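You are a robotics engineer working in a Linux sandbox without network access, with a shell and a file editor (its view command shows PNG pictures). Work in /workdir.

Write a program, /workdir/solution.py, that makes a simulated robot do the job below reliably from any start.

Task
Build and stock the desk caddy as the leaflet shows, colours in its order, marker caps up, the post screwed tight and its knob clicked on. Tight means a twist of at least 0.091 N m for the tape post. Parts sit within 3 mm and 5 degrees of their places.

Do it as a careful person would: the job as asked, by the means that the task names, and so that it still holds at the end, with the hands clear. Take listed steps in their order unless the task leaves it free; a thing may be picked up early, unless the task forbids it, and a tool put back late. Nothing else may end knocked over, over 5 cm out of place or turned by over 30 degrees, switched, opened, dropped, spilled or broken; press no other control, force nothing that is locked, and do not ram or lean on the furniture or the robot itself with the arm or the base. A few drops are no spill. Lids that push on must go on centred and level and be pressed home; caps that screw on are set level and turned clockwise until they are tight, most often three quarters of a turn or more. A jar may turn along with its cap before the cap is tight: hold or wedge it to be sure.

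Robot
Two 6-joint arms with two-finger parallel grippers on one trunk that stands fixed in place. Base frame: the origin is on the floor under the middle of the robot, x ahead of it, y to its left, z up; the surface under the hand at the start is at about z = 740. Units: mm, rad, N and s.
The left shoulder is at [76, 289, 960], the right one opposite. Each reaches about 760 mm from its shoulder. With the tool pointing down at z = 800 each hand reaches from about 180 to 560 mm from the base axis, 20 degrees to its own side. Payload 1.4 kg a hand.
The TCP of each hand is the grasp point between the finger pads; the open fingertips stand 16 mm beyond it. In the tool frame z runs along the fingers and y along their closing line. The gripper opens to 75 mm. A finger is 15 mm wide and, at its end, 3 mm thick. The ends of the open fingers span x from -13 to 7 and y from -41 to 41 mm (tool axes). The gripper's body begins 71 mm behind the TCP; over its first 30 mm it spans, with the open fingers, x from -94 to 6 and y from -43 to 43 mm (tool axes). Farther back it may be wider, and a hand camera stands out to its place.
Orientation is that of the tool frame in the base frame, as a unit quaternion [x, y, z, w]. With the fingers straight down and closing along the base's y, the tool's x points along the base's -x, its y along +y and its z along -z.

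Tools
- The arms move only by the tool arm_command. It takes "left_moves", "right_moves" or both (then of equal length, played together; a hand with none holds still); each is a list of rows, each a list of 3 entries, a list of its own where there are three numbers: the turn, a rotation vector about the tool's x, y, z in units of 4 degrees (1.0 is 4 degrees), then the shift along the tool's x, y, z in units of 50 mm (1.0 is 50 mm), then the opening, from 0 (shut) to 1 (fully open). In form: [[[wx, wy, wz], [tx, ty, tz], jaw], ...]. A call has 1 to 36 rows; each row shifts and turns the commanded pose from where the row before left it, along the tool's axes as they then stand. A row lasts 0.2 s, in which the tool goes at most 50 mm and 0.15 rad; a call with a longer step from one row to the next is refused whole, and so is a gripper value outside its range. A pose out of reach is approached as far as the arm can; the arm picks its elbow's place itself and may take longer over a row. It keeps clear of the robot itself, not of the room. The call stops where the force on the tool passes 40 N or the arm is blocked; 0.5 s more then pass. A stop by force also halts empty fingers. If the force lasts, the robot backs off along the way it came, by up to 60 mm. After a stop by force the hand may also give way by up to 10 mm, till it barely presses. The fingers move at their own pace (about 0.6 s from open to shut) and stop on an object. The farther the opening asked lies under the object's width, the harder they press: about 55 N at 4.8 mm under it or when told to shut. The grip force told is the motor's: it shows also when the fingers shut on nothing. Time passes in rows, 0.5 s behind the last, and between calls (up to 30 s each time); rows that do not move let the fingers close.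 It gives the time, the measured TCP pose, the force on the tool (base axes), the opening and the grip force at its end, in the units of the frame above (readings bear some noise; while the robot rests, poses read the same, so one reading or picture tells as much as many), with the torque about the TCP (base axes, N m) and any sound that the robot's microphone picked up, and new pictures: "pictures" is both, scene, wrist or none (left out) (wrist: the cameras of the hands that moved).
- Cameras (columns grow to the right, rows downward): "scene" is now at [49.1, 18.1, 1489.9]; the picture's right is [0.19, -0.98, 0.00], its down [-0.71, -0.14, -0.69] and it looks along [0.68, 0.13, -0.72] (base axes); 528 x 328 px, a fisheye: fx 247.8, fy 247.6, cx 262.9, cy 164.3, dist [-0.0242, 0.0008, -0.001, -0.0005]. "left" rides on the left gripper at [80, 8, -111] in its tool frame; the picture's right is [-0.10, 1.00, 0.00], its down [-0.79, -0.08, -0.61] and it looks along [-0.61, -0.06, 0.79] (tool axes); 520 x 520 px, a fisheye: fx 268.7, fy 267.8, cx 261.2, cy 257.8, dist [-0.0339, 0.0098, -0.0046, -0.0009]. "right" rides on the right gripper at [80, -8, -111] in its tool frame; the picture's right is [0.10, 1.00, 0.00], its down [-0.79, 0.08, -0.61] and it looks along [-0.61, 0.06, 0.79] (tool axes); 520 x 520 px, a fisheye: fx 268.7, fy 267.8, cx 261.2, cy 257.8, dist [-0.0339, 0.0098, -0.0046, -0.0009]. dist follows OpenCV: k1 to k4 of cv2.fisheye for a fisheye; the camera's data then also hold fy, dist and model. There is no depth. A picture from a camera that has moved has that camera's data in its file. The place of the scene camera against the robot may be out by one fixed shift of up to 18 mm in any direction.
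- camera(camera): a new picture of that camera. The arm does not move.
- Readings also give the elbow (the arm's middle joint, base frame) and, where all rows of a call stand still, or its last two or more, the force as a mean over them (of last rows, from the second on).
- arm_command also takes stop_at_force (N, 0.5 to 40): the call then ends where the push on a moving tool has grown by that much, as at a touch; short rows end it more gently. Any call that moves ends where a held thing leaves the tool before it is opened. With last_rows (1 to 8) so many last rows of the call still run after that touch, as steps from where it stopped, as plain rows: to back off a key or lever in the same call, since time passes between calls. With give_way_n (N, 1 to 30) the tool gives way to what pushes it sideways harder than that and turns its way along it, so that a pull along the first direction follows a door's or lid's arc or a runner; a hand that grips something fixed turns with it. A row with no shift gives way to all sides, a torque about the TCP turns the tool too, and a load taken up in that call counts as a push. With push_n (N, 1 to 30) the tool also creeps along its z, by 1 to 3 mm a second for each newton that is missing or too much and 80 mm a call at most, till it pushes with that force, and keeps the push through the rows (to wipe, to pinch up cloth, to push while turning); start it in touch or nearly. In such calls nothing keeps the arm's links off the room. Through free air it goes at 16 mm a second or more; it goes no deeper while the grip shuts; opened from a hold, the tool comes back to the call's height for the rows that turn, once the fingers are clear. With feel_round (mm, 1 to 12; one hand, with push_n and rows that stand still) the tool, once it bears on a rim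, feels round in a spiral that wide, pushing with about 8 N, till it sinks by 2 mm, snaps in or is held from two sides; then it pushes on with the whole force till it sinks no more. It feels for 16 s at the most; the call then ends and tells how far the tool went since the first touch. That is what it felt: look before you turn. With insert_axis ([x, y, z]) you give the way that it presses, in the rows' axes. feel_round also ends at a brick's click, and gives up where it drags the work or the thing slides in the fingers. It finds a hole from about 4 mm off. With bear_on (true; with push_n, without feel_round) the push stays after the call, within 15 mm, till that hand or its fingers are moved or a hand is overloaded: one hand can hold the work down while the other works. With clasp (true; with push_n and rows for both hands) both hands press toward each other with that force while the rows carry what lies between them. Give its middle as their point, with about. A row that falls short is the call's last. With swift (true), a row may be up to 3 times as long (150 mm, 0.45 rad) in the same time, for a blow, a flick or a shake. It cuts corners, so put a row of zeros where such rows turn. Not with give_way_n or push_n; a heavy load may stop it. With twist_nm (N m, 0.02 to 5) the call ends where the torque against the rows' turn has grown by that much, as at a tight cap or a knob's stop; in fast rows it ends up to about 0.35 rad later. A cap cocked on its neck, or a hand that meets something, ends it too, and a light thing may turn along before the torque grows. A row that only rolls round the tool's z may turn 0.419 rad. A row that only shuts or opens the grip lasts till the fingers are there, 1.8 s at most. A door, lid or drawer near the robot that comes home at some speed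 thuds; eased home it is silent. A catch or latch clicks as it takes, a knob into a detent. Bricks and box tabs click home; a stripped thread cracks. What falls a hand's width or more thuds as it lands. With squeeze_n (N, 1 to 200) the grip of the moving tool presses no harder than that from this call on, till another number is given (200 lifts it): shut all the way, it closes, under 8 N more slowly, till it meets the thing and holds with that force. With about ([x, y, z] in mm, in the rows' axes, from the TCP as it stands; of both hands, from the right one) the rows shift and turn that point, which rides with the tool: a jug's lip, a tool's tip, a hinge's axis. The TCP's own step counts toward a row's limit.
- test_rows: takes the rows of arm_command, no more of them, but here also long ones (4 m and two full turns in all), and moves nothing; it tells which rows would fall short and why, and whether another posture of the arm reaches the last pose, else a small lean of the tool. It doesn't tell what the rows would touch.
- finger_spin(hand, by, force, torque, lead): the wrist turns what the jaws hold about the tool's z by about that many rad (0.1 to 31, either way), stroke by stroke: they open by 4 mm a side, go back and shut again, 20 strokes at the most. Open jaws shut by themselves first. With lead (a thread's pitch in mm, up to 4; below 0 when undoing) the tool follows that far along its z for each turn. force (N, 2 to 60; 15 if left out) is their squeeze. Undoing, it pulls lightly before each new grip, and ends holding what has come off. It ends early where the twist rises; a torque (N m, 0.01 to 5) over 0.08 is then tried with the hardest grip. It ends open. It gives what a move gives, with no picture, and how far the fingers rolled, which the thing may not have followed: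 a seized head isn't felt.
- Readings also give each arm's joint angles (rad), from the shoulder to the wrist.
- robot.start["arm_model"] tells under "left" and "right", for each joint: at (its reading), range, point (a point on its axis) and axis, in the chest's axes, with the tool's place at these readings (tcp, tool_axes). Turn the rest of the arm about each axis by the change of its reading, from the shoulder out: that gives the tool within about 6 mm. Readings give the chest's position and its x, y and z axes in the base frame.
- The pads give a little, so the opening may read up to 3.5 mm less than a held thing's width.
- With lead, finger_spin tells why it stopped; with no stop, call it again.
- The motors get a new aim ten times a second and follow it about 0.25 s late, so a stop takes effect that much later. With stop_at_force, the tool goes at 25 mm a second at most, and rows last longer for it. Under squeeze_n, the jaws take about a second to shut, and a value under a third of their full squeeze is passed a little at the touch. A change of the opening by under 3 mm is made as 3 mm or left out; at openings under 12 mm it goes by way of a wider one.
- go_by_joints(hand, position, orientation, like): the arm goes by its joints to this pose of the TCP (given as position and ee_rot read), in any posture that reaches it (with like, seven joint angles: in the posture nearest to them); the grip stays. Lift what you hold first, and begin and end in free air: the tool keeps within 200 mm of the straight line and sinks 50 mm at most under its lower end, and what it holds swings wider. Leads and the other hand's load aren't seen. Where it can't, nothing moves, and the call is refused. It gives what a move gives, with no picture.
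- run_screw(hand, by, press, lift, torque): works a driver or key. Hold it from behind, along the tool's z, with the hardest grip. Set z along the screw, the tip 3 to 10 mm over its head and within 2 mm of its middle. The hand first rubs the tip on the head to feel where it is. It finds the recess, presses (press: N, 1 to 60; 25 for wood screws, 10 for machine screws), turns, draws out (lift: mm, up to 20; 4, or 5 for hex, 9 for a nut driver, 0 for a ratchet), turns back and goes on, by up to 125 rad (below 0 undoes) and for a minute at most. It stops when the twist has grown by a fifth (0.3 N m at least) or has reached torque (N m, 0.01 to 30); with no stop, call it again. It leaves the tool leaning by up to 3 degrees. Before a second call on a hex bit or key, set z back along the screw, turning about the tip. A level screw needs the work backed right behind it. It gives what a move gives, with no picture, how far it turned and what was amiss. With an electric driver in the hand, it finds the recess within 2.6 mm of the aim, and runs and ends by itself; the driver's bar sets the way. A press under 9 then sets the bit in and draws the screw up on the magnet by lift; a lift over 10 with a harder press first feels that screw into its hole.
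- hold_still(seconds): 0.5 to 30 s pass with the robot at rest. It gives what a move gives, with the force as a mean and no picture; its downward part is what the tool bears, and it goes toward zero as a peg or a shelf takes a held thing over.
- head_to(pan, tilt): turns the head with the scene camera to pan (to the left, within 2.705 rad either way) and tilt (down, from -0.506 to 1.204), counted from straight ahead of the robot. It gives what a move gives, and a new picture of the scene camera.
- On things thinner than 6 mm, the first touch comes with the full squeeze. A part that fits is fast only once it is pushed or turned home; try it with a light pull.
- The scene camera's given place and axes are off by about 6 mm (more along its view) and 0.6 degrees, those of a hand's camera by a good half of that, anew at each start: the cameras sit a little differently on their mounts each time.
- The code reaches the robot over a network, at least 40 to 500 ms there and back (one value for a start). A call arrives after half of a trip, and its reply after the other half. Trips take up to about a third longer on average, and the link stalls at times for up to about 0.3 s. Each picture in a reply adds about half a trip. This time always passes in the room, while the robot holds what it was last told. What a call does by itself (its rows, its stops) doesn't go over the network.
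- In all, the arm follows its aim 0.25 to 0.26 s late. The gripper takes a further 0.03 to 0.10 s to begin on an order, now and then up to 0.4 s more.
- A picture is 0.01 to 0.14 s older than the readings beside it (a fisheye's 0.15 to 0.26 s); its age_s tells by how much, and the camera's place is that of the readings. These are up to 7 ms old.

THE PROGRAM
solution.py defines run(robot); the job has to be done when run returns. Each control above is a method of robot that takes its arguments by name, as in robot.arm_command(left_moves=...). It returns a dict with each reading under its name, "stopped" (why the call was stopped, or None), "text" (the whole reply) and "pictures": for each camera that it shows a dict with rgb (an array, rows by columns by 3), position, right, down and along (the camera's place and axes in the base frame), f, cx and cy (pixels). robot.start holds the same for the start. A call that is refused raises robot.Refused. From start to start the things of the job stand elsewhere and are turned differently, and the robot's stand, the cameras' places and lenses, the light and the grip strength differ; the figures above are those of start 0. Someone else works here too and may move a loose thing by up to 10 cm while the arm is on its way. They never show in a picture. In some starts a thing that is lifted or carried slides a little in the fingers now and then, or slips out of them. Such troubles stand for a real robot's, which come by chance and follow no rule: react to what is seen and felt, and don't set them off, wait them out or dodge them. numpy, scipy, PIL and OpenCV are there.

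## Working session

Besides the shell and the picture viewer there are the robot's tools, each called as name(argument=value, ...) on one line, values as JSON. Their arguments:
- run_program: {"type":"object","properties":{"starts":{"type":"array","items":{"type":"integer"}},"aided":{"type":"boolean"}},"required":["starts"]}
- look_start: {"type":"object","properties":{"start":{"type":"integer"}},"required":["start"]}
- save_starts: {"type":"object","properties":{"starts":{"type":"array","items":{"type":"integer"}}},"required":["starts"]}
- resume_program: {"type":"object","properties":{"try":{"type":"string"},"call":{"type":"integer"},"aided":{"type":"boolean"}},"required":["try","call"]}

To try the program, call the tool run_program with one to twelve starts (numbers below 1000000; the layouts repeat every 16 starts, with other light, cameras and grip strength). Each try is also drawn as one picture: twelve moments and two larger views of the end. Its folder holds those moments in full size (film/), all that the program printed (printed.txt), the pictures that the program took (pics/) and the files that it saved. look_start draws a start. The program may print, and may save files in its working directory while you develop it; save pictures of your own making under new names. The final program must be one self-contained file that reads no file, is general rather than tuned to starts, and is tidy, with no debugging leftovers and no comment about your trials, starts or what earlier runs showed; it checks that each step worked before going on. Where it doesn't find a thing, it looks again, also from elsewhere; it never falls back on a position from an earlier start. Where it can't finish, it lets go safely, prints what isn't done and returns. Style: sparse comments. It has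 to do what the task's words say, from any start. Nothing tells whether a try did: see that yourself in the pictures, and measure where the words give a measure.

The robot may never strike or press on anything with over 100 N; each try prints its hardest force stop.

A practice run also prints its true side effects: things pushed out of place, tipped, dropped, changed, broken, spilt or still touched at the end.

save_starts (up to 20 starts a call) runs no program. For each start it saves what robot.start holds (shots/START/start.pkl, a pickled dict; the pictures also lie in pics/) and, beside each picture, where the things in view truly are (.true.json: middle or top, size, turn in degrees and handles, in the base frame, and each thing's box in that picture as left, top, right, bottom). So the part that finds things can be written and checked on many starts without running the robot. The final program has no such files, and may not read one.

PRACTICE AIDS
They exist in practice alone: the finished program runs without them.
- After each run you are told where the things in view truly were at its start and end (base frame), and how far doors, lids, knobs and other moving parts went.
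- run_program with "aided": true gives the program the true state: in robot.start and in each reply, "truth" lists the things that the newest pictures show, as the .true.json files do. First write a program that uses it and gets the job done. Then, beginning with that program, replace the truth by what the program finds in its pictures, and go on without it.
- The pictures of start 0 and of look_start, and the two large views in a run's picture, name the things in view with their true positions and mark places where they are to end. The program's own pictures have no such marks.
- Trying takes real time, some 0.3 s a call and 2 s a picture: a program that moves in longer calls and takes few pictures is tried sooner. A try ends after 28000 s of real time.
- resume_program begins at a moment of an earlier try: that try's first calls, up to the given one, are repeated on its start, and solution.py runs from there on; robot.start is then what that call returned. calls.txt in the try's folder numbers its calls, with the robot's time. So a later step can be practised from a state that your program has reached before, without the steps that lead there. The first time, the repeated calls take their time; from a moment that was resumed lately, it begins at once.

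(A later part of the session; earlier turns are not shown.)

View /workdir/tmp/a.png

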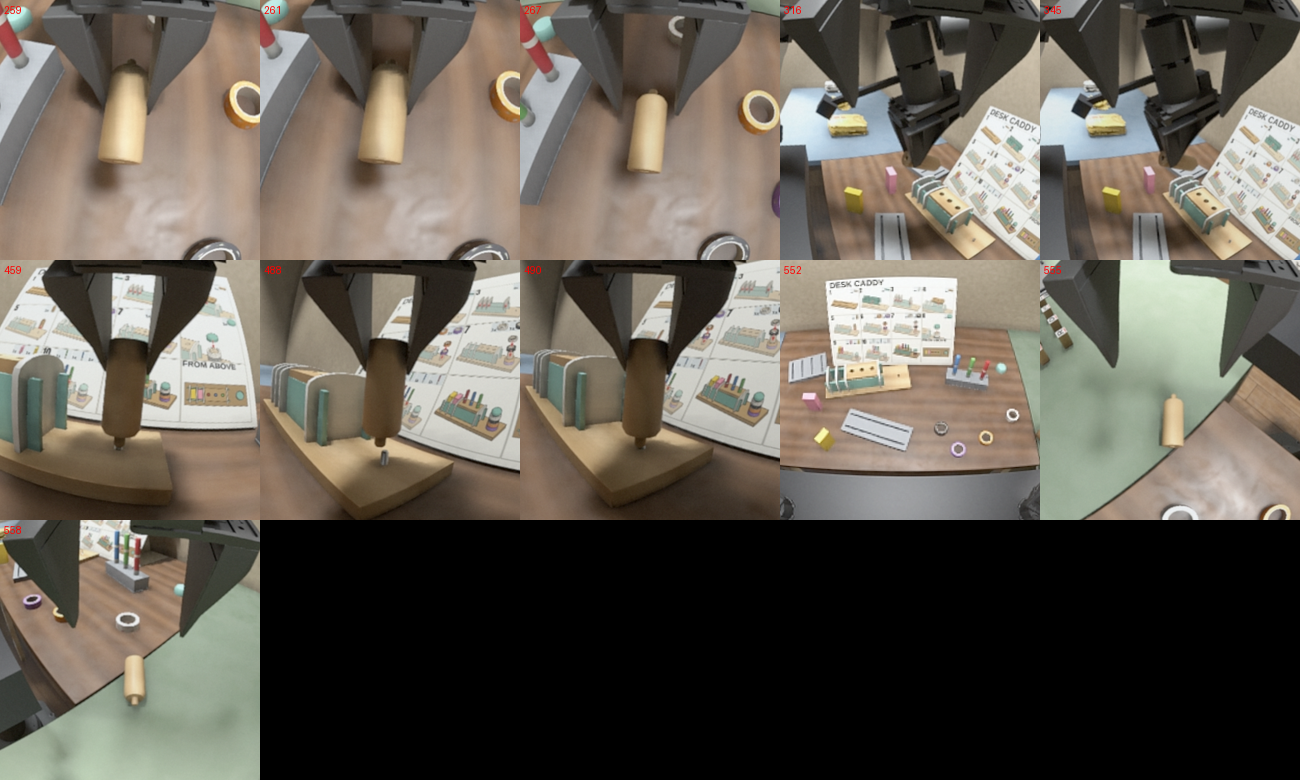

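```bash
cd /workdir/dev; cat src/g_search.py | sed -n 1,221p
```

```text
# ---------------------------------------------------------------- finding things

WORK_AREA, FARTHEST, CONVINCING = ((130, -640), (800, 640)), 730.0, 0.15
UPRIGHT_BONUS = {"roll": 0.9, "memo": 0.9}
ON_TABLE, ASLANT = loose(8, 0.15, 0.1, 5), loose(5, 2, 2, 3)


class Search:
    """Finds things and tells them apart in a set of pictures of an unchanged room."""

    def __init__(self, world, pictures):
        self.world, self.pictures, self.rng = world, pictures, world.rng
        for picture in pictures:
            outlines = world.outlines(picture, world.present())
            if outlines:
                root = adjoint(frame(picture.eye)) * loose(4, 4, 0.5, 0.5)
                picture.aim(inverse(motion(climb([(picture, outlines)], root @ root.T, self.rng)[0])) @ picture.pose)

    @staticmethod
    def unclaimed(picture, blockers, height):
        """The pixels that are not covered by known things that reach over a height."""
        mask = np.zeros(picture.rgb.shape[:2], np.uint8)
        for _, solid, pose, _ in blockers:
            P = apply(pose, solid.points)
            if P[:, 2].max() > height and ((P - picture.eye) @ picture.pose[:3, 2]).min() > 0:
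                cv2.fillConvexPoly(mask, cv2.convexHull(picture.project(P).round().astype(np.int32)), 1)
        return cv2.dilate(mask, np.ones((3, 3))) == 0

    def guesses(self, thing, picture, rest, turns, area):
        """The most promising poses of a resting thing with all that it carries, by its colours and upper edges."""
        floor = apply(rest, thing.shape.points)[:, 2].min()
        free = self.unclaimed(picture, self.world.blockers(picture, thing.family()), floor + 3)
        parts = [(body, rest @ inverse(thing.pose()) @ body.pose()) for body in thing.family()]
        spots = [(body.colour, apply(T, s[:, 0]), s[:, 1] @ T[:3, :3].T) for body, T in parts
                 for s in [self.rng.permutation(body.shape.spots)[:24 // len(parts) + 3]]]
        edges = self.rng.permutation(np.concatenate([apply(T, body.shape.upper_edges(T[2, :3])) for body, T in parts]))[:48]
        hue = picture.chances(tuple(c for body, _ in parts for c in np.atleast_1d(body.colour).tolist())) * free
        places = grid(*(np.arange(a, b, thing.shape.step) for a, b in zip(*area)), [0])
        places = places[np.minimum(*(norm(places - shoulder(side) * (1, 1, 0)) for side in (1, -1))) < FARTHEST]
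        uv = picture.project(places + apply(rest, thing.shape.centre)[2] * Z)
        places = places[picture.covers(uv) & (cv2.dilate(cv2.blur(hue, (5, 5)), np.ones((21, 21)))[picture.index(uv)] > 0.15)]
        scores = np.zeros((len(turns), len(places)))
        for score, R in zip(scores, spin(2, turns)):
            seen, total = 0, 0
            for colour, points, normals in spots:
                P = places[:, None] + points @ R.T
                facing = ((picture.eye - P) * (normals @ R.T)).sum(-1) > 0.25 * norm(picture.eye - P)
                uv = picture.project(P)
                use = facing & picture.covers(uv) & free[picture.index(uv)]
                score += (picture.likeness(colour, uv) * use).sum(1)
                seen, total = seen + use.sum(1), total + facing.sum(1)
            score /= 0.7 * seen + 0.3 * total + 1
            score[score < 0.1] = 0
            uv, on = (picture.project(places[score > 0, None] + edges[:, i] @ R.T) for i in (0, 1))
            use = picture.covers(uv) & free[picture.index(uv)]
            ridge = (picture.ridge_at(uv, (on - uv)[..., ::-1] * (-1, 1)) * use).sum(1) / (0.6 * use.sum(1) + 0.4 * len(edges))
            score[score > 0] = (score[score > 0] + 0.3) * (ridge + 0.04)
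        enough = max(0.05, 0.3 * scores.max(initial=0))
        for _ in range(8):
            if scores.max(initial=0) > enough:
                i, j = np.unravel_index(scores.argmax(), scores.shape)
                scores[np.ix_(np.abs(wrap(turns - turns[i])) < 0.4, norm(places - places[j]) < 20)] = 0
                yield flat(*places[j], turns[i]) @ rest

    def merit(self, thing, pose, pictures, spreads):
        """How well a thing explains pictures near a pose, the share of it that shows, and the best pose there."""
        family, before, value, share = thing.family(), (thing.parent, thing.local), 0.0, 0.0
        thing.parent, thing.local = None, pose
        for spread in spreads:
            views = [(picture, outlines) for picture in pictures for outlines in [self.world.outlines(picture, family)] if outlines]
            if views:
                root = adjoint(frame(thing.centre())) * spread
                move, edges, colour = climb(views, root @ root.T, self.rng)
                centre = thing.centre() + move[:3] + np.cross(move[3:], thing.centre())
                thing.local = turned(shifted(thing.local, centre - thing.centre()), move[3:], centre)
                value, share = edges * (0.4 + 0.6 * colour), min(1.0, max(o.share for o in views[0][1]) / 0.8)
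        pose, (thing.parent, thing.local) = thing.local, before
        return value, share, pose

    def support(self, thing, pose):
        """How well all pictures bear out a pose."""
        values, shares, _ = zip(*(self.merit(thing, pose, [picture], [loose(1.5, 0.5, 0, 1.5)]) for picture in self.pictures))
        values = np.multiply(values, [self.standing_out(thing, pose, picture) for picture in self.pictures])
        nearness = [min(1, 400 / norm(picture.eye - pose[:3, 3])) for picture in self.pictures]
        return np.average(values, weights=np.multiply(shares, nearness) ** 2 + 1e-9) * np.sqrt(max(shares))

    @staticmethod
    def standing_out(thing, pose, picture):
        """Less than 1 where a thing's own colour goes on all round it."""
        uv = picture.project(apply(pose, thing.shape.points))
        ways = spokes(24)[:, :2]
        around = uv[np.argmax(ways @ uv.T, 1)] + 7 * ways
        return 1 - 0.8 * picture.likeness(thing.colour, around).mean() ** 2

    def overlaps(self, thing, pose, kind=None):
        P = apply(pose, thing.shape.centre + 0.7 * (thing.shape.skin - thing.shape.centre))
        return any(solid.distance(apply(inverse(other.pose()), P)).min() < -1 for other in self.world.present()
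                   if other not in thing.family() and kind in (None, other.kind) for solid in other.shape.solids)

    def candidates(self, thing, rests, area, count):
        """The likeliest poses of a resting thing within an area, which is given by two corners."""
        found, poses = [], []
        for picture, (rest, turns) in product(self.pictures, rests):
            for guess in self.guesses(thing, picture, rest, turns, area):
                spread = loose(thing.shape.step, 0, 0, 7 * (len(turns) > 1))
                value, share, pose = self.merit(thing, guess, [picture], [spread, 0.4 * spread])
                found.append((value * np.sqrt(share), pose))
        for value, pose in sorted(found, key=lambda f: -f[0]):
            same = any(norm(apply(T, thing.shape.points) - apply(pose, thing.shape.points)).max() < 6 for T in poses)
            if value > 0.6 * CONVINCING and len(poses) < count and not same and not self.overlaps(thing, pose):
                poses.append(pose)
        return poses

    def assign(self, things, rated):
        """Gives things the best of some rated poses, each with its spread."""
        self.last = []  #D
        for value, pose, spread in sorted(rated, key=lambda r: -r[0]):
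            missing = [body for body in things if not body.known]
            if missing and not self.overlaps(missing[0], pose, missing[0].kind): self.last.append(value)  #D
            if missing and value > CONVINCING and not self.overlaps(missing[0], pose, missing[0].kind):
                missing[0].put(None, pose, spread)

    def find(self, things):
        """Looks for things of one kind that rest on the table in their usual way."""
        for thing in things:
            thing.known = thing is things[0]
        poses = self.candidates(things[0], USUAL_RESTS[things[0].kind], WORK_AREA, 4 + 3 * len(things))
        rated = [(self.support(things[0], pose), pose, ON_TABLE) for pose in poses]
        things[0].known = False
        self.assign(things, rated)

    def unexplained(self, picture):
        """A picture without the edges of the known things."""
        mask, picture = np.ones(picture.rgb.shape[:2], np.uint8), copy(picture)
        for o in self.world.outlines(picture, self.world.present()):
            for uv, way in zip(o.uv, o.normals[:, ::-1] * (2, -2)):
                cv2.line(mask, (uv - way).round().astype(int), (uv + way).round().astype(int), 0, 3)
        picture.ridges = np.minimum(picture.ridges, np.float32(0.1) + mask)
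        return picture

    def ledges(self, thing, area):
        """The heights of what a thing may have come to lie on, each with its part of an area."""
        tops = {}
        for other in self.world.present():
            P = apply(other.pose(), other.shape.skin)
            P = P[np.all((P[:, :2] > area[0]) & (P[:, :2] < area[1]), 1)]
            if other is not thing and other.kind != "leaflet" and len(P):
                top = np.percentile(P[:, 2], 97) - TABLE
                tops.setdefault(round(top / 14), []).extend([(*P[:, :2].min(0) - 20, top), (*P[:, :2].max(0) + 20, top)])
        return [(np.mean(P, 0)[2], (np.min(P, 0)[:2], np.max(P, 0)[:2])) for P in tops.values()]

    def find_fallen(self, thing, area, poses, near_poses):
        """Looks for a thing that has one of some poses, is near one of some others, or rests in any way within an area."""
        self.pictures = [self.unexplained(picture) for picture in self.pictures]
        thing.known, rests = True, USUAL_RESTS.get(thing.kind, []) + OTHER_RESTS.get(thing.kind, [])
        rated = [(self.support(thing, pose), pose, ASLANT) for pose in poses]
        on_table = [self.merit(thing, pose, self.pictures, [loose(3, 0, 0, 2)])[2] for pose in self.candidates(thing, rests, area, 5)]
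        rated += [(self.support(thing, pose), pose, ON_TABLE) for pose in on_table]
        if thing.kind in GRASPS:
            raised = [pose for height, part in self.ledges(thing, area)
                      for pose in self.candidates(thing, [(shifted(rest, height * Z), turns) for rest, turns in rests], part, 3)]
            for pose in on_table + raised + near_poses:
                pose = self.merit(thing, pose, self.pictures, np.outer((1, 0.7, 0.4, 0.15), loose(6, 6, 7, 4)))[2]
                if apply(pose, thing.shape.points)[:, 2].min() > TABLE - 4:
                    rated.append((0.85 * self.support(thing, pose), pose, ASLANT))
        thing.known = False
        self.assign([thing], rated)
        if thing.known and not any(thing.local is pose for pose in poses):
            flips = [thing.local @ turned(np.eye(4), np.pi * axis, thing.shape.centre) for axis in (0 * X, X, Y, Z)]
            thing.local = max(flips, key=lambda pose: self.support(thing, pose) * (1 + UPRIGHT_BONUS.get(thing.kind, 0.01) * pose[2, 2]))

    def slots_shown(self, wall, pose):
        """How plainly the pictures show the two inner slots of a long wall in a pose."""
        before, total = (wall.parent, wall.local), 0.0
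        for picture in self.pictures:
            wall.parent, wall.local = None, self.merit(wall, pose, [picture], [loose(1.5, 0.5, 0, 1.5)])[2]
            for o in self.world.outlines(picture, [wall]):
                inner = (np.abs(o.points[:, 0] - np.mean(SLOTS[1:3])) < 20) & (np.abs(o.directions[:, 0]) < 0.5)
                on, ahead, behind = (picture.project(apply(wall.local, o.points + x * X)) for x in (0, -12, 12))
                ridges = picture.ridge_at(np.array([on, ahead, behind]), o.normals[None])
                across = (unit(behind - ahead) * o.normals).sum(1) ** 2
                total += (np.dot((1, -0.5, -0.5), ridges) * across * o.length)[inner].sum()
        wall.parent, wall.local = before
        return total

    def face_right(self, wall):
        """Turns a long wall end for end if its slots show there; False if the pictures leave doubt."""
        kept, other = (self.slots_shown(wall, wall.pose() @ turn) for turn in SPINS[[0, 12]])
        note("slots", kept, other)  #D
        if other > kept:
            wall.local = wall.local @ SPINS[12]
        return abs(other - kept) > 5

    def name_colours(self, things, colours):
        """Shares out colours among things of one kind."""
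        votes = np.full((len(things), len(colours)), 0.5)
        for picture in self.pictures:
            for o in self.world.outlines(picture, things):
                votes[things.index(o.body)] += [picture.likeness(colour, o.spot_uv).sum() for colour in colours]
        self.last = votes  #D
        odds = np.log(votes / votes.sum(1, keepdims=True))
        for thing, i in zip(things, max(permutations(range(len(colours)), len(things)), key=lambda p: odds[range(len(p)), p].sum())):
            thing.colour = colours[i]

    def read_order(self, leaflet, panels, colours):
        """The order in which the leaflet shows some colours, and how clear that is."""
        looks = np.array([(*COLOURS[colour][1], 0.4 * np.mean(COLOURS[colour][2])) for colour in colours])
        orders = np.array(list(permutations(range(len(colours)))))
        shifts, votes = grid(range(-4, 5), range(-4, 5), [0]), np.zeros(len(orders))
        for picture, places in product(self.pictures, panels):
            P = apply(leaflet.pose() @ LEAFLET_PLANE, np.c_[places, np.zeros(len(places))] + shifts[:, None])
            rim = P[[0, -1]].reshape(-1, 3)
            sharp = norm(np.diff(picture.project(P[0]), axis=0)).min() > 5
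            if sharp and self.world.visible(picture, rim, np.zeros(len(rim)), self.world.blockers(picture, [leaflet])).all():
                r, g, b = np.moveaxis(np.log(picture.colour_at(picture.project(P)) + 8), -1, 0)
                found = np.stack([r - g, b - g, 0.4 * g], -1)
                scores = np.einsum("spk,opk->so", found - found.mean(1, keepdims=True), (looks - looks.mean(0))[orders])
                on_ink = np.argsort(np.minimum(r, np.minimum(g, b)).mean(1) - norm(found[..., :2] - found[..., :2].mean(1, keepdims=True)).mean(1))[:12]
                votes += scores[on_ink].mean(0)
        second, first = np.argsort(votes)[-2:]
        return [colours[i] for i in orders[first]], votes[first] - votes[second]
```

```bash
cd /workdir/dev; sed -n '47,75p' lib.py | cut -c1-260; grep -n "def outlines" -A32 src/e_world.py; grep -n "def ridge_at" -A10 src/d_picture.py; grep -n "def climb" -A26 src/e_world.py
```

```text
def snap(job,pic):
    if LOG['f']:
        ok,png=cv2.imencode('.png',pic.rgb)
        d=dict(f=pic.focus[0],fy=pic.focus[1],cx=pic.middle[0],cy=pic.middle[1],dist=pic.distortion)
        pickle.dump((job.world,pic.camera,d,png),open('ov/%04d.pkl'%LOG['calls'],'wb'))
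def unsnap(run,call,start='*'):
    w,cam,d,png=pickle.load(open(glob.glob(f'/workdir/runs/{run:03d}_start{start}/ov/{call:04d}.pkl')[0],'rb'))
    d['rgb']=cv2.imdecode(png,1); return w,Picture(d,cam)
def show(job,pic):
    if LOG['f']:
        cv2.imwrite('ov/%04d.jpg'%LOG['calls'],draw(job.world,pic,k=2)[...,::-1],[cv2.IMWRITE_JPEG_QUALITY,92])
class Counted:
    def __init__(s,robot): s.r=robot; s.start=robot.start; s.Refused=robot.Refused; s.last=robot.start
    def __getattr__(s,n):
        def f(**k):
            LOG['calls']+=1; s.last=getattr(s.r,n)(**k); return s.last
        return f
def checkpoint(job,tag):
    r,job.robot=job.robot,None; pickle.dump((LOG['calls'],tag,job),open('ck_%04d.pkl'%LOG['calls'],'wb')); job.robot=r; note('=== checkpoint',tag)
def begin(robot,ck=None):
    LOG['f']=open('log.txt','w'); LOG['calls']=0; os.makedirs('ov',exist_ok=True); robot=Counted(robot)
    if ck is None: return Job(robot),0
    LOG['calls'],tag,job=pickle.load(open(ck,'rb')); job.robot=robot; return job,tag

ROLL_COLOURS,MEMO_COLOURS,MARKER_COLOURS=(PALETTES[k] for k in('roll','memo','marker'))

# ---- practice-only faults
import traceback
class Faulty(Job):
180:    def outlines(self, picture, bodies, blockers=None):
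181-        """What should be seen of some bodies."""
182-        outlines = [Outline(body, picture) for body in bodies]
183-        if not outlines:
184-            return []
185-        sets = [apply(o.body.pose(), np.r_[o.points, o.spots]) for o in outlines]
186-        owners = np.concatenate([np.full(len(P), id(o.body)) for P, o in zip(sets, outlines)])
187-        seen = self.visible(picture, np.concatenate(sets), owners, self.blockers(picture) if blockers is None else blockers)
188-        for o, keep in zip(outlines, np.split(seen, np.cumsum([len(P) for P in sets]))):
189-            n = len(o.points)
190-            o.share = keep[:n].sum() / max(n, 1)
191-            o.points, o.directions, o.outward, o.spots = o.points[keep[:n]], o.directions[keep[:n]], o.outward[keep[:n]], o.spots[keep[n:]]
192-        return [o.measure(picture) for o in outlines if len(o.points) >= 6]
193-
194-    def relative(self, picture, outlines):
195-        camera = picture.camera.jacobian()
196-        return np.concatenate([o.body.jacobian() - camera for o in outlines])
197-
198-    def blur(self, outlines, reference):
199-        """How many pixels each outline may be off against a camera or another body."""
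200-        J = reference.jacobian()
201-        S = [o.body.jacobian() - J for o in outlines]
202-        return np.array([np.sqrt(abs(np.mean(((o.rows @ (s @ self.covariance @ s.T)) * o.rows).sum(1)))) for o, s in zip(outlines, S)])
203-
204-    def rough_fit(self, picture, outlines):
205-        """Lays outlines on the picture as one rigid group with the first; returns the change of the estimate."""
206-        S = self.relative(picture, outlines[:1])
207-        spread = S @ self.covariance @ S.T
208-        move = climb([(picture, outlines)], spread, self.rng)[0]
209-        change = self.covariance @ S.T @ np.linalg.lstsq(spread, move, rcond=1e-14)[0]
210-        self.shift(change)
211-        picture.aim()
212-        return change
112:    def ridge_at(self, uv, normals):
113-        sector = np.round(np.arctan2(normals[..., 1], normals[..., 0]) * 8 / np.pi).astype(int) % 8
114-        return self.ridges[(sector,) + self.index(uv)]
115-
116-    def edges_near(self, uv, normals, reach):
117-        """For each point the offset of the best edge along its normal, less the bloom of its bright side, and a weight."""
118-        steps = np.arange(-np.ceil(reach.max()) - 1, np.ceil(reach.max()) + 1.01, 0.5)
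119-        across = 0
120-        for aside in (-1, 0, 1):
121-            at = (uv[:, None] + steps[:, None] * normals[:, None] + aside * (normals[:, None, ::-1] * (1, -1))).astype(np.float32)
122-            across = across + cv2.remap(self.smooth, at[..., 0], at[..., 1], cv2.INTER_LINEAR, borderMode=cv2.BORDER_REPLICATE) / 3
95:def climb(views, covariance, rng):
96-    """The small motion, within a spread, that best lays outlines on their pictures; and how well edges and colours agree."""
97-    values, vectors = np.linalg.eigh(covariance)
98-    root, lines = vectors * np.sqrt(np.maximum(values, 0)), []
99-    for picture, outlines in views:
100-        uv, flow, normals = (np.concatenate([getattr(o, name) for o in outlines]) for name in ("uv", "flow", "normals"))
101-        some = rng.permutation(len(uv))[:260 // len(views)]
102-        lines.append((picture, uv[some], flow[some] @ root, normals[some]))
103-    spots = [(picture, o.body.colour, o.spot_uv, o.spot_flow @ root) for picture, outlines in views for o in outlines if len(o.spots)]
104-    count, flow = sum(len(s[2]) for s in spots) + 1e-9, np.concatenate([line[2] for line in lines])
105-
106-    def evidence(z):
107-        def moved(uv, flow):
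108-            return uv + (z @ flow.reshape(-1, 6).T).reshape(len(z), -1, 2)
109-        edges = sum(picture.ridge_at(moved(uv, f), normals).sum(1) for picture, uv, f, normals in lines)
110-        colour = sum(picture.likeness(c, moved(uv, f)).sum(1) for picture, c, uv, f in spots)
111-        return edges / len(flow), np.zeros(len(z)) + colour / count
112-
113-    def merit(z):
114-        return np.dot((1, 0.4), evidence(z)) - 0.003 * (z * z).sum(1)
115-
116-    gains, axes = np.linalg.eigh(np.einsum("nij,nik->jk", flow, flow) / len(flow))
117-    pixels = np.sqrt(np.maximum(gains, 1e-9))
118-    z = 1.3 * rng.normal(size=(int(np.clip(30 * np.prod(1 + pixels / 2), 100, 6000)), 6))
119-    z[0] = 0
120-    z = z[np.argsort(-merit(z))[:4 + len(z) // 250]]
121-    for step in np.geomspace(2.5, 0.35, 14):
```

```bash
cd /workdir && ls -la && cmp solution.py dev/old/solution_044.py && echo same && ls runs | tail -8 && wc -l dev/src/*
```

```text
total 168
drwxr-xr-x   9 agent agent   4096 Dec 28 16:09 .
drwxr-xr-x  22 root  root    4096 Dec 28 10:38 ..
drwx------   3 agent agent   4096 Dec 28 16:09 .config
drwxr-xr-x   5 agent agent   4096 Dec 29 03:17 dev
drwxr-xr-x   2 agent agent   4096 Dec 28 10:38 pics
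drwxr-xr-x 162 agent agent   4096 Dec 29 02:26 runs
drwxr-xr-x  18 agent agent   4096 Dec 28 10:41 shots
-rw-r--r--   1 agent agent 129491 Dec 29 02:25 solution.py
drwxr-xr-x   3 agent agent   4096 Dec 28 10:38 start0
drwxr-xr-x   2 agent agent   4096 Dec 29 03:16 tmp
same
044_start204
044_start205
044_start206
044_start207
044_start208
044_start209
044_start210
044_start211
   272 dev/src/a_geom.py
   177 dev/src/b_parts.py
    66 dev/src/c_kin.py
   132 dev/src/d_picture.py
   289 dev/src/e_world.py
   149 dev/src/f_arm.py
   221 dev/src/g_search.py
   307 dev/src/h_plan.py
   152 dev/src/i_rig.py
   205 dev/src/j_lookout.py
   331 dev/src/k_handler.py
   221 dev/src/l_job.py
  2522 total
```

```bash
cd /workdir && cat dev/src/g_search.py
```

```text
# ---------------------------------------------------------------- finding things

WORK_AREA, FARTHEST, CONVINCING = ((130, -640), (800, 640)), 730.0, 0.15
UPRIGHT_BONUS = {"roll": 0.9, "memo": 0.9}
ON_TABLE, ASLANT = loose(8, 0.15, 0.1, 5), loose(5, 2, 2, 3)


class Search:
    """Finds things and tells them apart in a set of pictures of an unchanged room."""

    def __init__(self, world, pictures):
        self.world, self.pictures, self.rng = world, pictures, world.rng
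        for picture in pictures:
            outlines = world.outlines(picture, world.present())
            if outlines:
                root = adjoint(frame(picture.eye)) * loose(4, 4, 0.5, 0.5)
                picture.aim(inverse(motion(climb([(picture, outlines)], root @ root.T, self.rng)[0])) @ picture.pose)

    @staticmethod
    def unclaimed(picture, blockers, height):
        """The pixels that are not covered by known things that reach over a height."""
        mask = np.zeros(picture.rgb.shape[:2], np.uint8)
        for _, solid, pose, _ in blockers:
            P = apply(pose, solid.points)
            if P[:, 2].max() > height and ((P - picture.eye) @ picture.pose[:3, 2]).min() > 0:
                cv2.fillConvexPoly(mask, cv2.convexHull(picture.project(P).round().astype(np.int32)), 1)
        return cv2.dilate(mask, np.ones((3, 3))) == 0

    def guesses(self, thing, picture, rest, turns, area):
        """The most promising poses of a resting thing with all that it carries, by its colours and upper edges."""
        floor = apply(rest, thing.shape.points)[:, 2].min()
        free = self.unclaimed(picture, self.world.blockers(picture, thing.family()), floor + 3)
        parts = [(body, rest @ inverse(thing.pose()) @ body.pose()) for body in thing.family()]
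        spots = [(body.colour, apply(T, s[:, 0]), s[:, 1] @ T[:3, :3].T) for body, T in parts
                 for s in [self.rng.permutation(body.shape.spots)[:24 // len(parts) + 3]]]
        edges = self.rng.permutation(np.concatenate([apply(T, body.shape.upper_edges(T[2, :3])) for body, T in parts]))[:48]
        hue = picture.chances(tuple(c for body, _ in parts for c in np.atleast_1d(body.colour).tolist())) * free
        places = grid(*(np.arange(a, b, thing.shape.step) for a, b in zip(*area)), [0])
        places = places[np.minimum(*(norm(places - shoulder(side) * (1, 1, 0)) for side in (1, -1))) < FARTHEST]
        uv = picture.project(places + apply(rest, thing.shape.centre)[2] * Z)
        places = places[picture.covers(uv) & (cv2.dilate(cv2.blur(hue, (5, 5)), np.ones((21, 21)))[picture.index(uv)] > 0.15)]
        scores = np.zeros((len(turns), len(places)))
        for score, R in zip(scores, spin(2, turns)):
            seen, total = 0, 0
            for colour, points, normals in spots:
                P = places[:, None] + points @ R.T
                facing = ((picture.eye - P) * (normals @ R.T)).sum(-1) > 0.25 * norm(picture.eye - P)
                uv = picture.project(P)
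                use = facing & picture.covers(uv) & free[picture.index(uv)]
                score += (picture.likeness(colour, uv) * use).sum(1)
                seen, total = seen + use.sum(1), total + facing.sum(1)
            score /= 0.7 * seen + 0.3 * total + 1
            score[score < 0.1] = 0
            uv, on = (picture.project(places[score > 0, None] + edges[:, i] @ R.T) for i in (0, 1))
            use = picture.covers(uv) & free[picture.index(uv)]
            ridge = (picture.ridge_at(uv, (on - uv)[..., ::-1] * (-1, 1)) * use).sum(1) / (0.6 * use.sum(1) + 0.4 * len(edges))
            score[score > 0] = (score[score > 0] + 0.3) * (ridge + 0.04)
        enough = max(0.05, 0.3 * scores.max(initial=0))
        for _ in range(8):
            if scores.max(initial=0) > enough:
                i, j = np.unravel_index(scores.argmax(), scores.shape)
                scores[np.ix_(np.abs(wrap(turns - turns[i])) < 0.4, norm(places - places[j]) < 20)] = 0
                yield flat(*places[j], turns[i]) @ rest

    def merit(self, thing, pose, pictures, spreads):
        """How well a thing explains pictures near a pose, the share of it that shows, and the best pose there."""
        family, before, value, share = thing.family(), (thing.parent, thing.local), 0.0, 0.0
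        thing.parent, thing.local = None, pose
        for spread in spreads:
            views = [(picture, outlines) for picture in pictures for outlines in [self.world.outlines(picture, family)] if outlines]
            if views:
                root = adjoint(frame(thing.centre())) * spread
                move, edges, colour = climb(views, root @ root.T, self.rng)
                centre = thing.centre() + move[:3] + np.cross(move[3:], thing.centre())
                thing.local = turned(shifted(thing.local, centre - thing.centre()), move[3:], centre)
                value, share = edges * (0.4 + 0.6 * colour), min(1.0, max(o.share for o in views[0][1]) / 0.8)
        pose, (thing.parent, thing.local) = thing.local, before
        return value, share, pose

    def support(self, thing, pose):
        """How well all pictures bear out a pose."""
        values, shares, _ = zip(*(self.merit(thing, pose, [picture], [loose(1.5, 0.5, 0, 1.5)]) for picture in self.pictures))
        values = np.multiply(values, [self.standing_out(thing, pose, picture) for picture in self.pictures])
        nearness = [min(1, 400 / norm(picture.eye - pose[:3, 3])) for picture in self.pictures]
        return np.average(values, weights=np.multiply(shares, nearness) ** 2 + 1e-9) * np.sqrt(max(shares))

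    @staticmethod
    def standing_out(thing, pose, picture):
        """Less than 1 where a thing's own colour goes on all round it."""
        uv = picture.project(apply(pose, thing.shape.points))
        ways = spokes(24)[:, :2]
        around = uv[np.argmax(ways @ uv.T, 1)] + 7 * ways
        return 1 - 0.8 * picture.likeness(thing.colour, around).mean() ** 2

    def overlaps(self, thing, pose, kind=None):
        P = apply(pose, thing.shape.centre + 0.7 * (thing.shape.skin - thing.shape.centre))
        return any(solid.distance(apply(inverse(other.pose()), P)).min() < -1 for other in self.world.present()
                   if other not in thing.family() and kind in (None, other.kind) for solid in other.shape.solids)

    def candidates(self, thing, rests, area, count):
        """The likeliest poses of a resting thing within an area, which is given by two corners."""
        found, poses = [], []
        for picture, (rest, turns) in product(self.pictures, rests):
            for guess in self.guesses(thing, picture, rest, turns, area):
                spread = loose(thing.shape.step, 0, 0, 7 * (len(turns) > 1))
                value, share, pose = self.merit(thing, guess, [picture], [spread, 0.4 * spread])
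                found.append((value * np.sqrt(share), pose))
        for value, pose in sorted(found, key=lambda f: -f[0]):
            same = any(norm(apply(T, thing.shape.points) - apply(pose, thing.shape.points)).max() < 6 for T in poses)
            if value > 0.6 * CONVINCING and len(poses) < count and not same and not self.overlaps(thing, pose):
                poses.append(pose)
        return poses

    def assign(self, things, rated):
        """Gives things the best of some rated poses, each with its spread."""
        self.last = []  #D
        for value, pose, spread in sorted(rated, key=lambda r: -r[0]):
            missing = [body for body in things if not body.known]
            if missing and not self.overlaps(missing[0], pose, missing[0].kind): self.last.append(value)  #D
            if missing and value > CONVINCING and not self.overlaps(missing[0], pose, missing[0].kind):
                missing[0].put(None, pose, spread)

    def find(self, things):
        """Looks for things of one kind that rest on the table in their usual way."""
        for thing in things:
            thing.known = thing is things[0]
        poses = self.candidates(things[0], USUAL_RESTS[things[0].kind], WORK_AREA, 4 + 3 * len(things))
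        rated = [(self.support(things[0], pose), pose, ON_TABLE) for pose in poses]
        things[0].known = False
        self.assign(things, rated)

    def unexplained(self, picture):
        """A picture without the edges of the known things."""
        mask, picture = np.ones(picture.rgb.shape[:2], np.uint8), copy(picture)
        for o in self.world.outlines(picture, self.world.present()):
            for uv, way in zip(o.uv, o.normals[:, ::-1] * (2, -2)):
                cv2.line(mask, (uv - way).round().astype(int), (uv + way).round().astype(int), 0, 3)
        picture.ridges = np.minimum(picture.ridges, np.float32(0.1) + mask)
        return picture

    def ledges(self, thing, area):
        """The heights of what a thing may have come to lie on, each with its part of an area."""
        tops = {}
        for other in self.world.present():
            P = apply(other.pose(), other.shape.skin)
            P = P[np.all((P[:, :2] > area[0]) & (P[:, :2] < area[1]), 1)]
            if other is not thing and other.kind != "leaflet" and len(P):
                top = np.percentile(P[:, 2], 97) - TABLE
                tops.setdefault(round(top / 14), []).extend([(*P[:, :2].min(0) - 20, top), (*P[:, :2].max(0) + 20, top)])
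        return [(np.mean(P, 0)[2], (np.min(P, 0)[:2], np.max(P, 0)[:2])) for P in tops.values()]

    def find_fallen(self, thing, area, poses, near_poses):
        """Looks for a thing that has one of some poses, is near one of some others, or rests in any way within an area."""
        self.pictures = [self.unexplained(picture) for picture in self.pictures]
        thing.known, rests = True, USUAL_RESTS.get(thing.kind, []) + OTHER_RESTS.get(thing.kind, [])
        rated = [(self.support(thing, pose), pose, ASLANT) for pose in poses]
        on_table = [self.merit(thing, pose, self.pictures, [loose(3, 0, 0, 2)])[2] for pose in self.candidates(thing, rests, area, 5)]
        rated += [(self.support(thing, pose), pose, ON_TABLE) for pose in on_table]
        if thing.kind in GRASPS:
            raised = [pose for height, part in self.ledges(thing, area)
                      for pose in self.candidates(thing, [(shifted(rest, height * Z), turns) for rest, turns in rests], part, 3)]
            for pose in on_table + raised + near_poses:
                pose = self.merit(thing, pose, self.pictures, np.outer((1, 0.7, 0.4, 0.15), loose(6, 6, 7, 4)))[2]
                if apply(pose, thing.shape.points)[:, 2].min() > TABLE - 4:
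                    rated.append((0.85 * self.support(thing, pose), pose, ASLANT))
        thing.known = False
        self.assign([thing], rated)
        if thing.known and not any(thing.local is pose for pose in poses):
            flips = [thing.local @ turned(np.eye(4), np.pi * axis, thing.shape.centre) for axis in (0 * X, X, Y, Z)]
            thing.local = max(flips, key=lambda pose: self.support(thing, pose) * (1 + UPRIGHT_BONUS.get(thing.kind, 0.01) * pose[2, 2]))

    def slots_shown(self, wall, pose):
        """How plainly the pictures show the two inner slots of a long wall in a pose."""
        before, total = (wall.parent, wall.local), 0.0
        for picture in self.pictures:
            wall.parent, wall.local = None, self.merit(wall, pose, [picture], [loose(1.5, 0.5, 0, 1.5)])[2]
            for o in self.world.outlines(picture, [wall]):
                inner = (np.abs(o.points[:, 0] - np.mean(SLOTS[1:3])) < 20) & (np.abs(o.directions[:, 0]) < 0.5)
                on, ahead, behind = (picture.project(apply(wall.local, o.points + x * X)) for x in (0, -12, 12))
                ridges = picture.ridge_at(np.array([on, ahead, behind]), o.normals[None])
                across = (unit(behind - ahead) * o.normals).sum(1) ** 2
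                total += (np.dot((1, -0.5, -0.5), ridges) * across * o.length)[inner].sum()
        wall.parent, wall.local = before
        return total

    def face_right(self, wall):
        """Turns a long wall end for end if its slots show there; False if the pictures leave doubt."""
        kept, other = (self.slots_shown(wall, wall.pose() @ turn) for turn in SPINS[[0, 12]])
        note("slots", kept, other)  #D
        if other > kept:
            wall.local = wall.local @ SPINS[12]
        return abs(other - kept) > 5

    def name_colours(self, things, colours):
        """Shares out colours among things of one kind."""
        votes = np.full((len(things), len(colours)), 0.5)
        for picture in self.pictures:
            for o in self.world.outlines(picture, things):
                votes[things.index(o.body)] += [picture.likeness(colour, o.spot_uv).sum() for colour in colours]
        self.last = votes  #D
        odds = np.log(votes / votes.sum(1, keepdims=True))
        for thing, i in zip(things, max(permutations(range(len(colours)), len(things)), key=lambda p: odds[range(len(p)), p].sum())):
            thing.colour = colours[i]

    def read_order(self, leaflet, panels, colours):
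        """The order in which the leaflet shows some colours, and how clear that is."""
        looks = np.array([(*COLOURS[colour][1], 0.4 * np.mean(COLOURS[colour][2])) for colour in colours])
        orders = np.array(list(permutations(range(len(colours)))))
        shifts, votes = grid(range(-4, 5), range(-4, 5), [0]), np.zeros(len(orders))
        for picture, places in product(self.pictures, panels):
            P = apply(leaflet.pose() @ LEAFLET_PLANE, np.c_[places, np.zeros(len(places))] + shifts[:, None])
            rim = P[[0, -1]].reshape(-1, 3)
            sharp = norm(np.diff(picture.project(P[0]), axis=0)).min() > 5
            if sharp and self.world.visible(picture, rim, np.zeros(len(rim)), self.world.blockers(picture, [leaflet])).all():
                r, g, b = np.moveaxis(np.log(picture.colour_at(picture.project(P)) + 8), -1, 0)
                found = np.stack([r - g, b - g, 0.4 * g], -1)
                scores = np.einsum("spk,opk->so", found - found.mean(1, keepdims=True), (looks - looks.mean(0))[orders])
                on_ink = np.argsort(np.minimum(r, np.minimum(g, b)).mean(1) - norm(found[..., :2] - found[..., :2].mean(1, keepdims=True)).mean(1))[:12]
                votes += scores[on_ink].mean(0)
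        second, first = np.argsort(votes)[-2:]
        return [colours[i] for i in orders[first]], votes[first] - votes[second]
```

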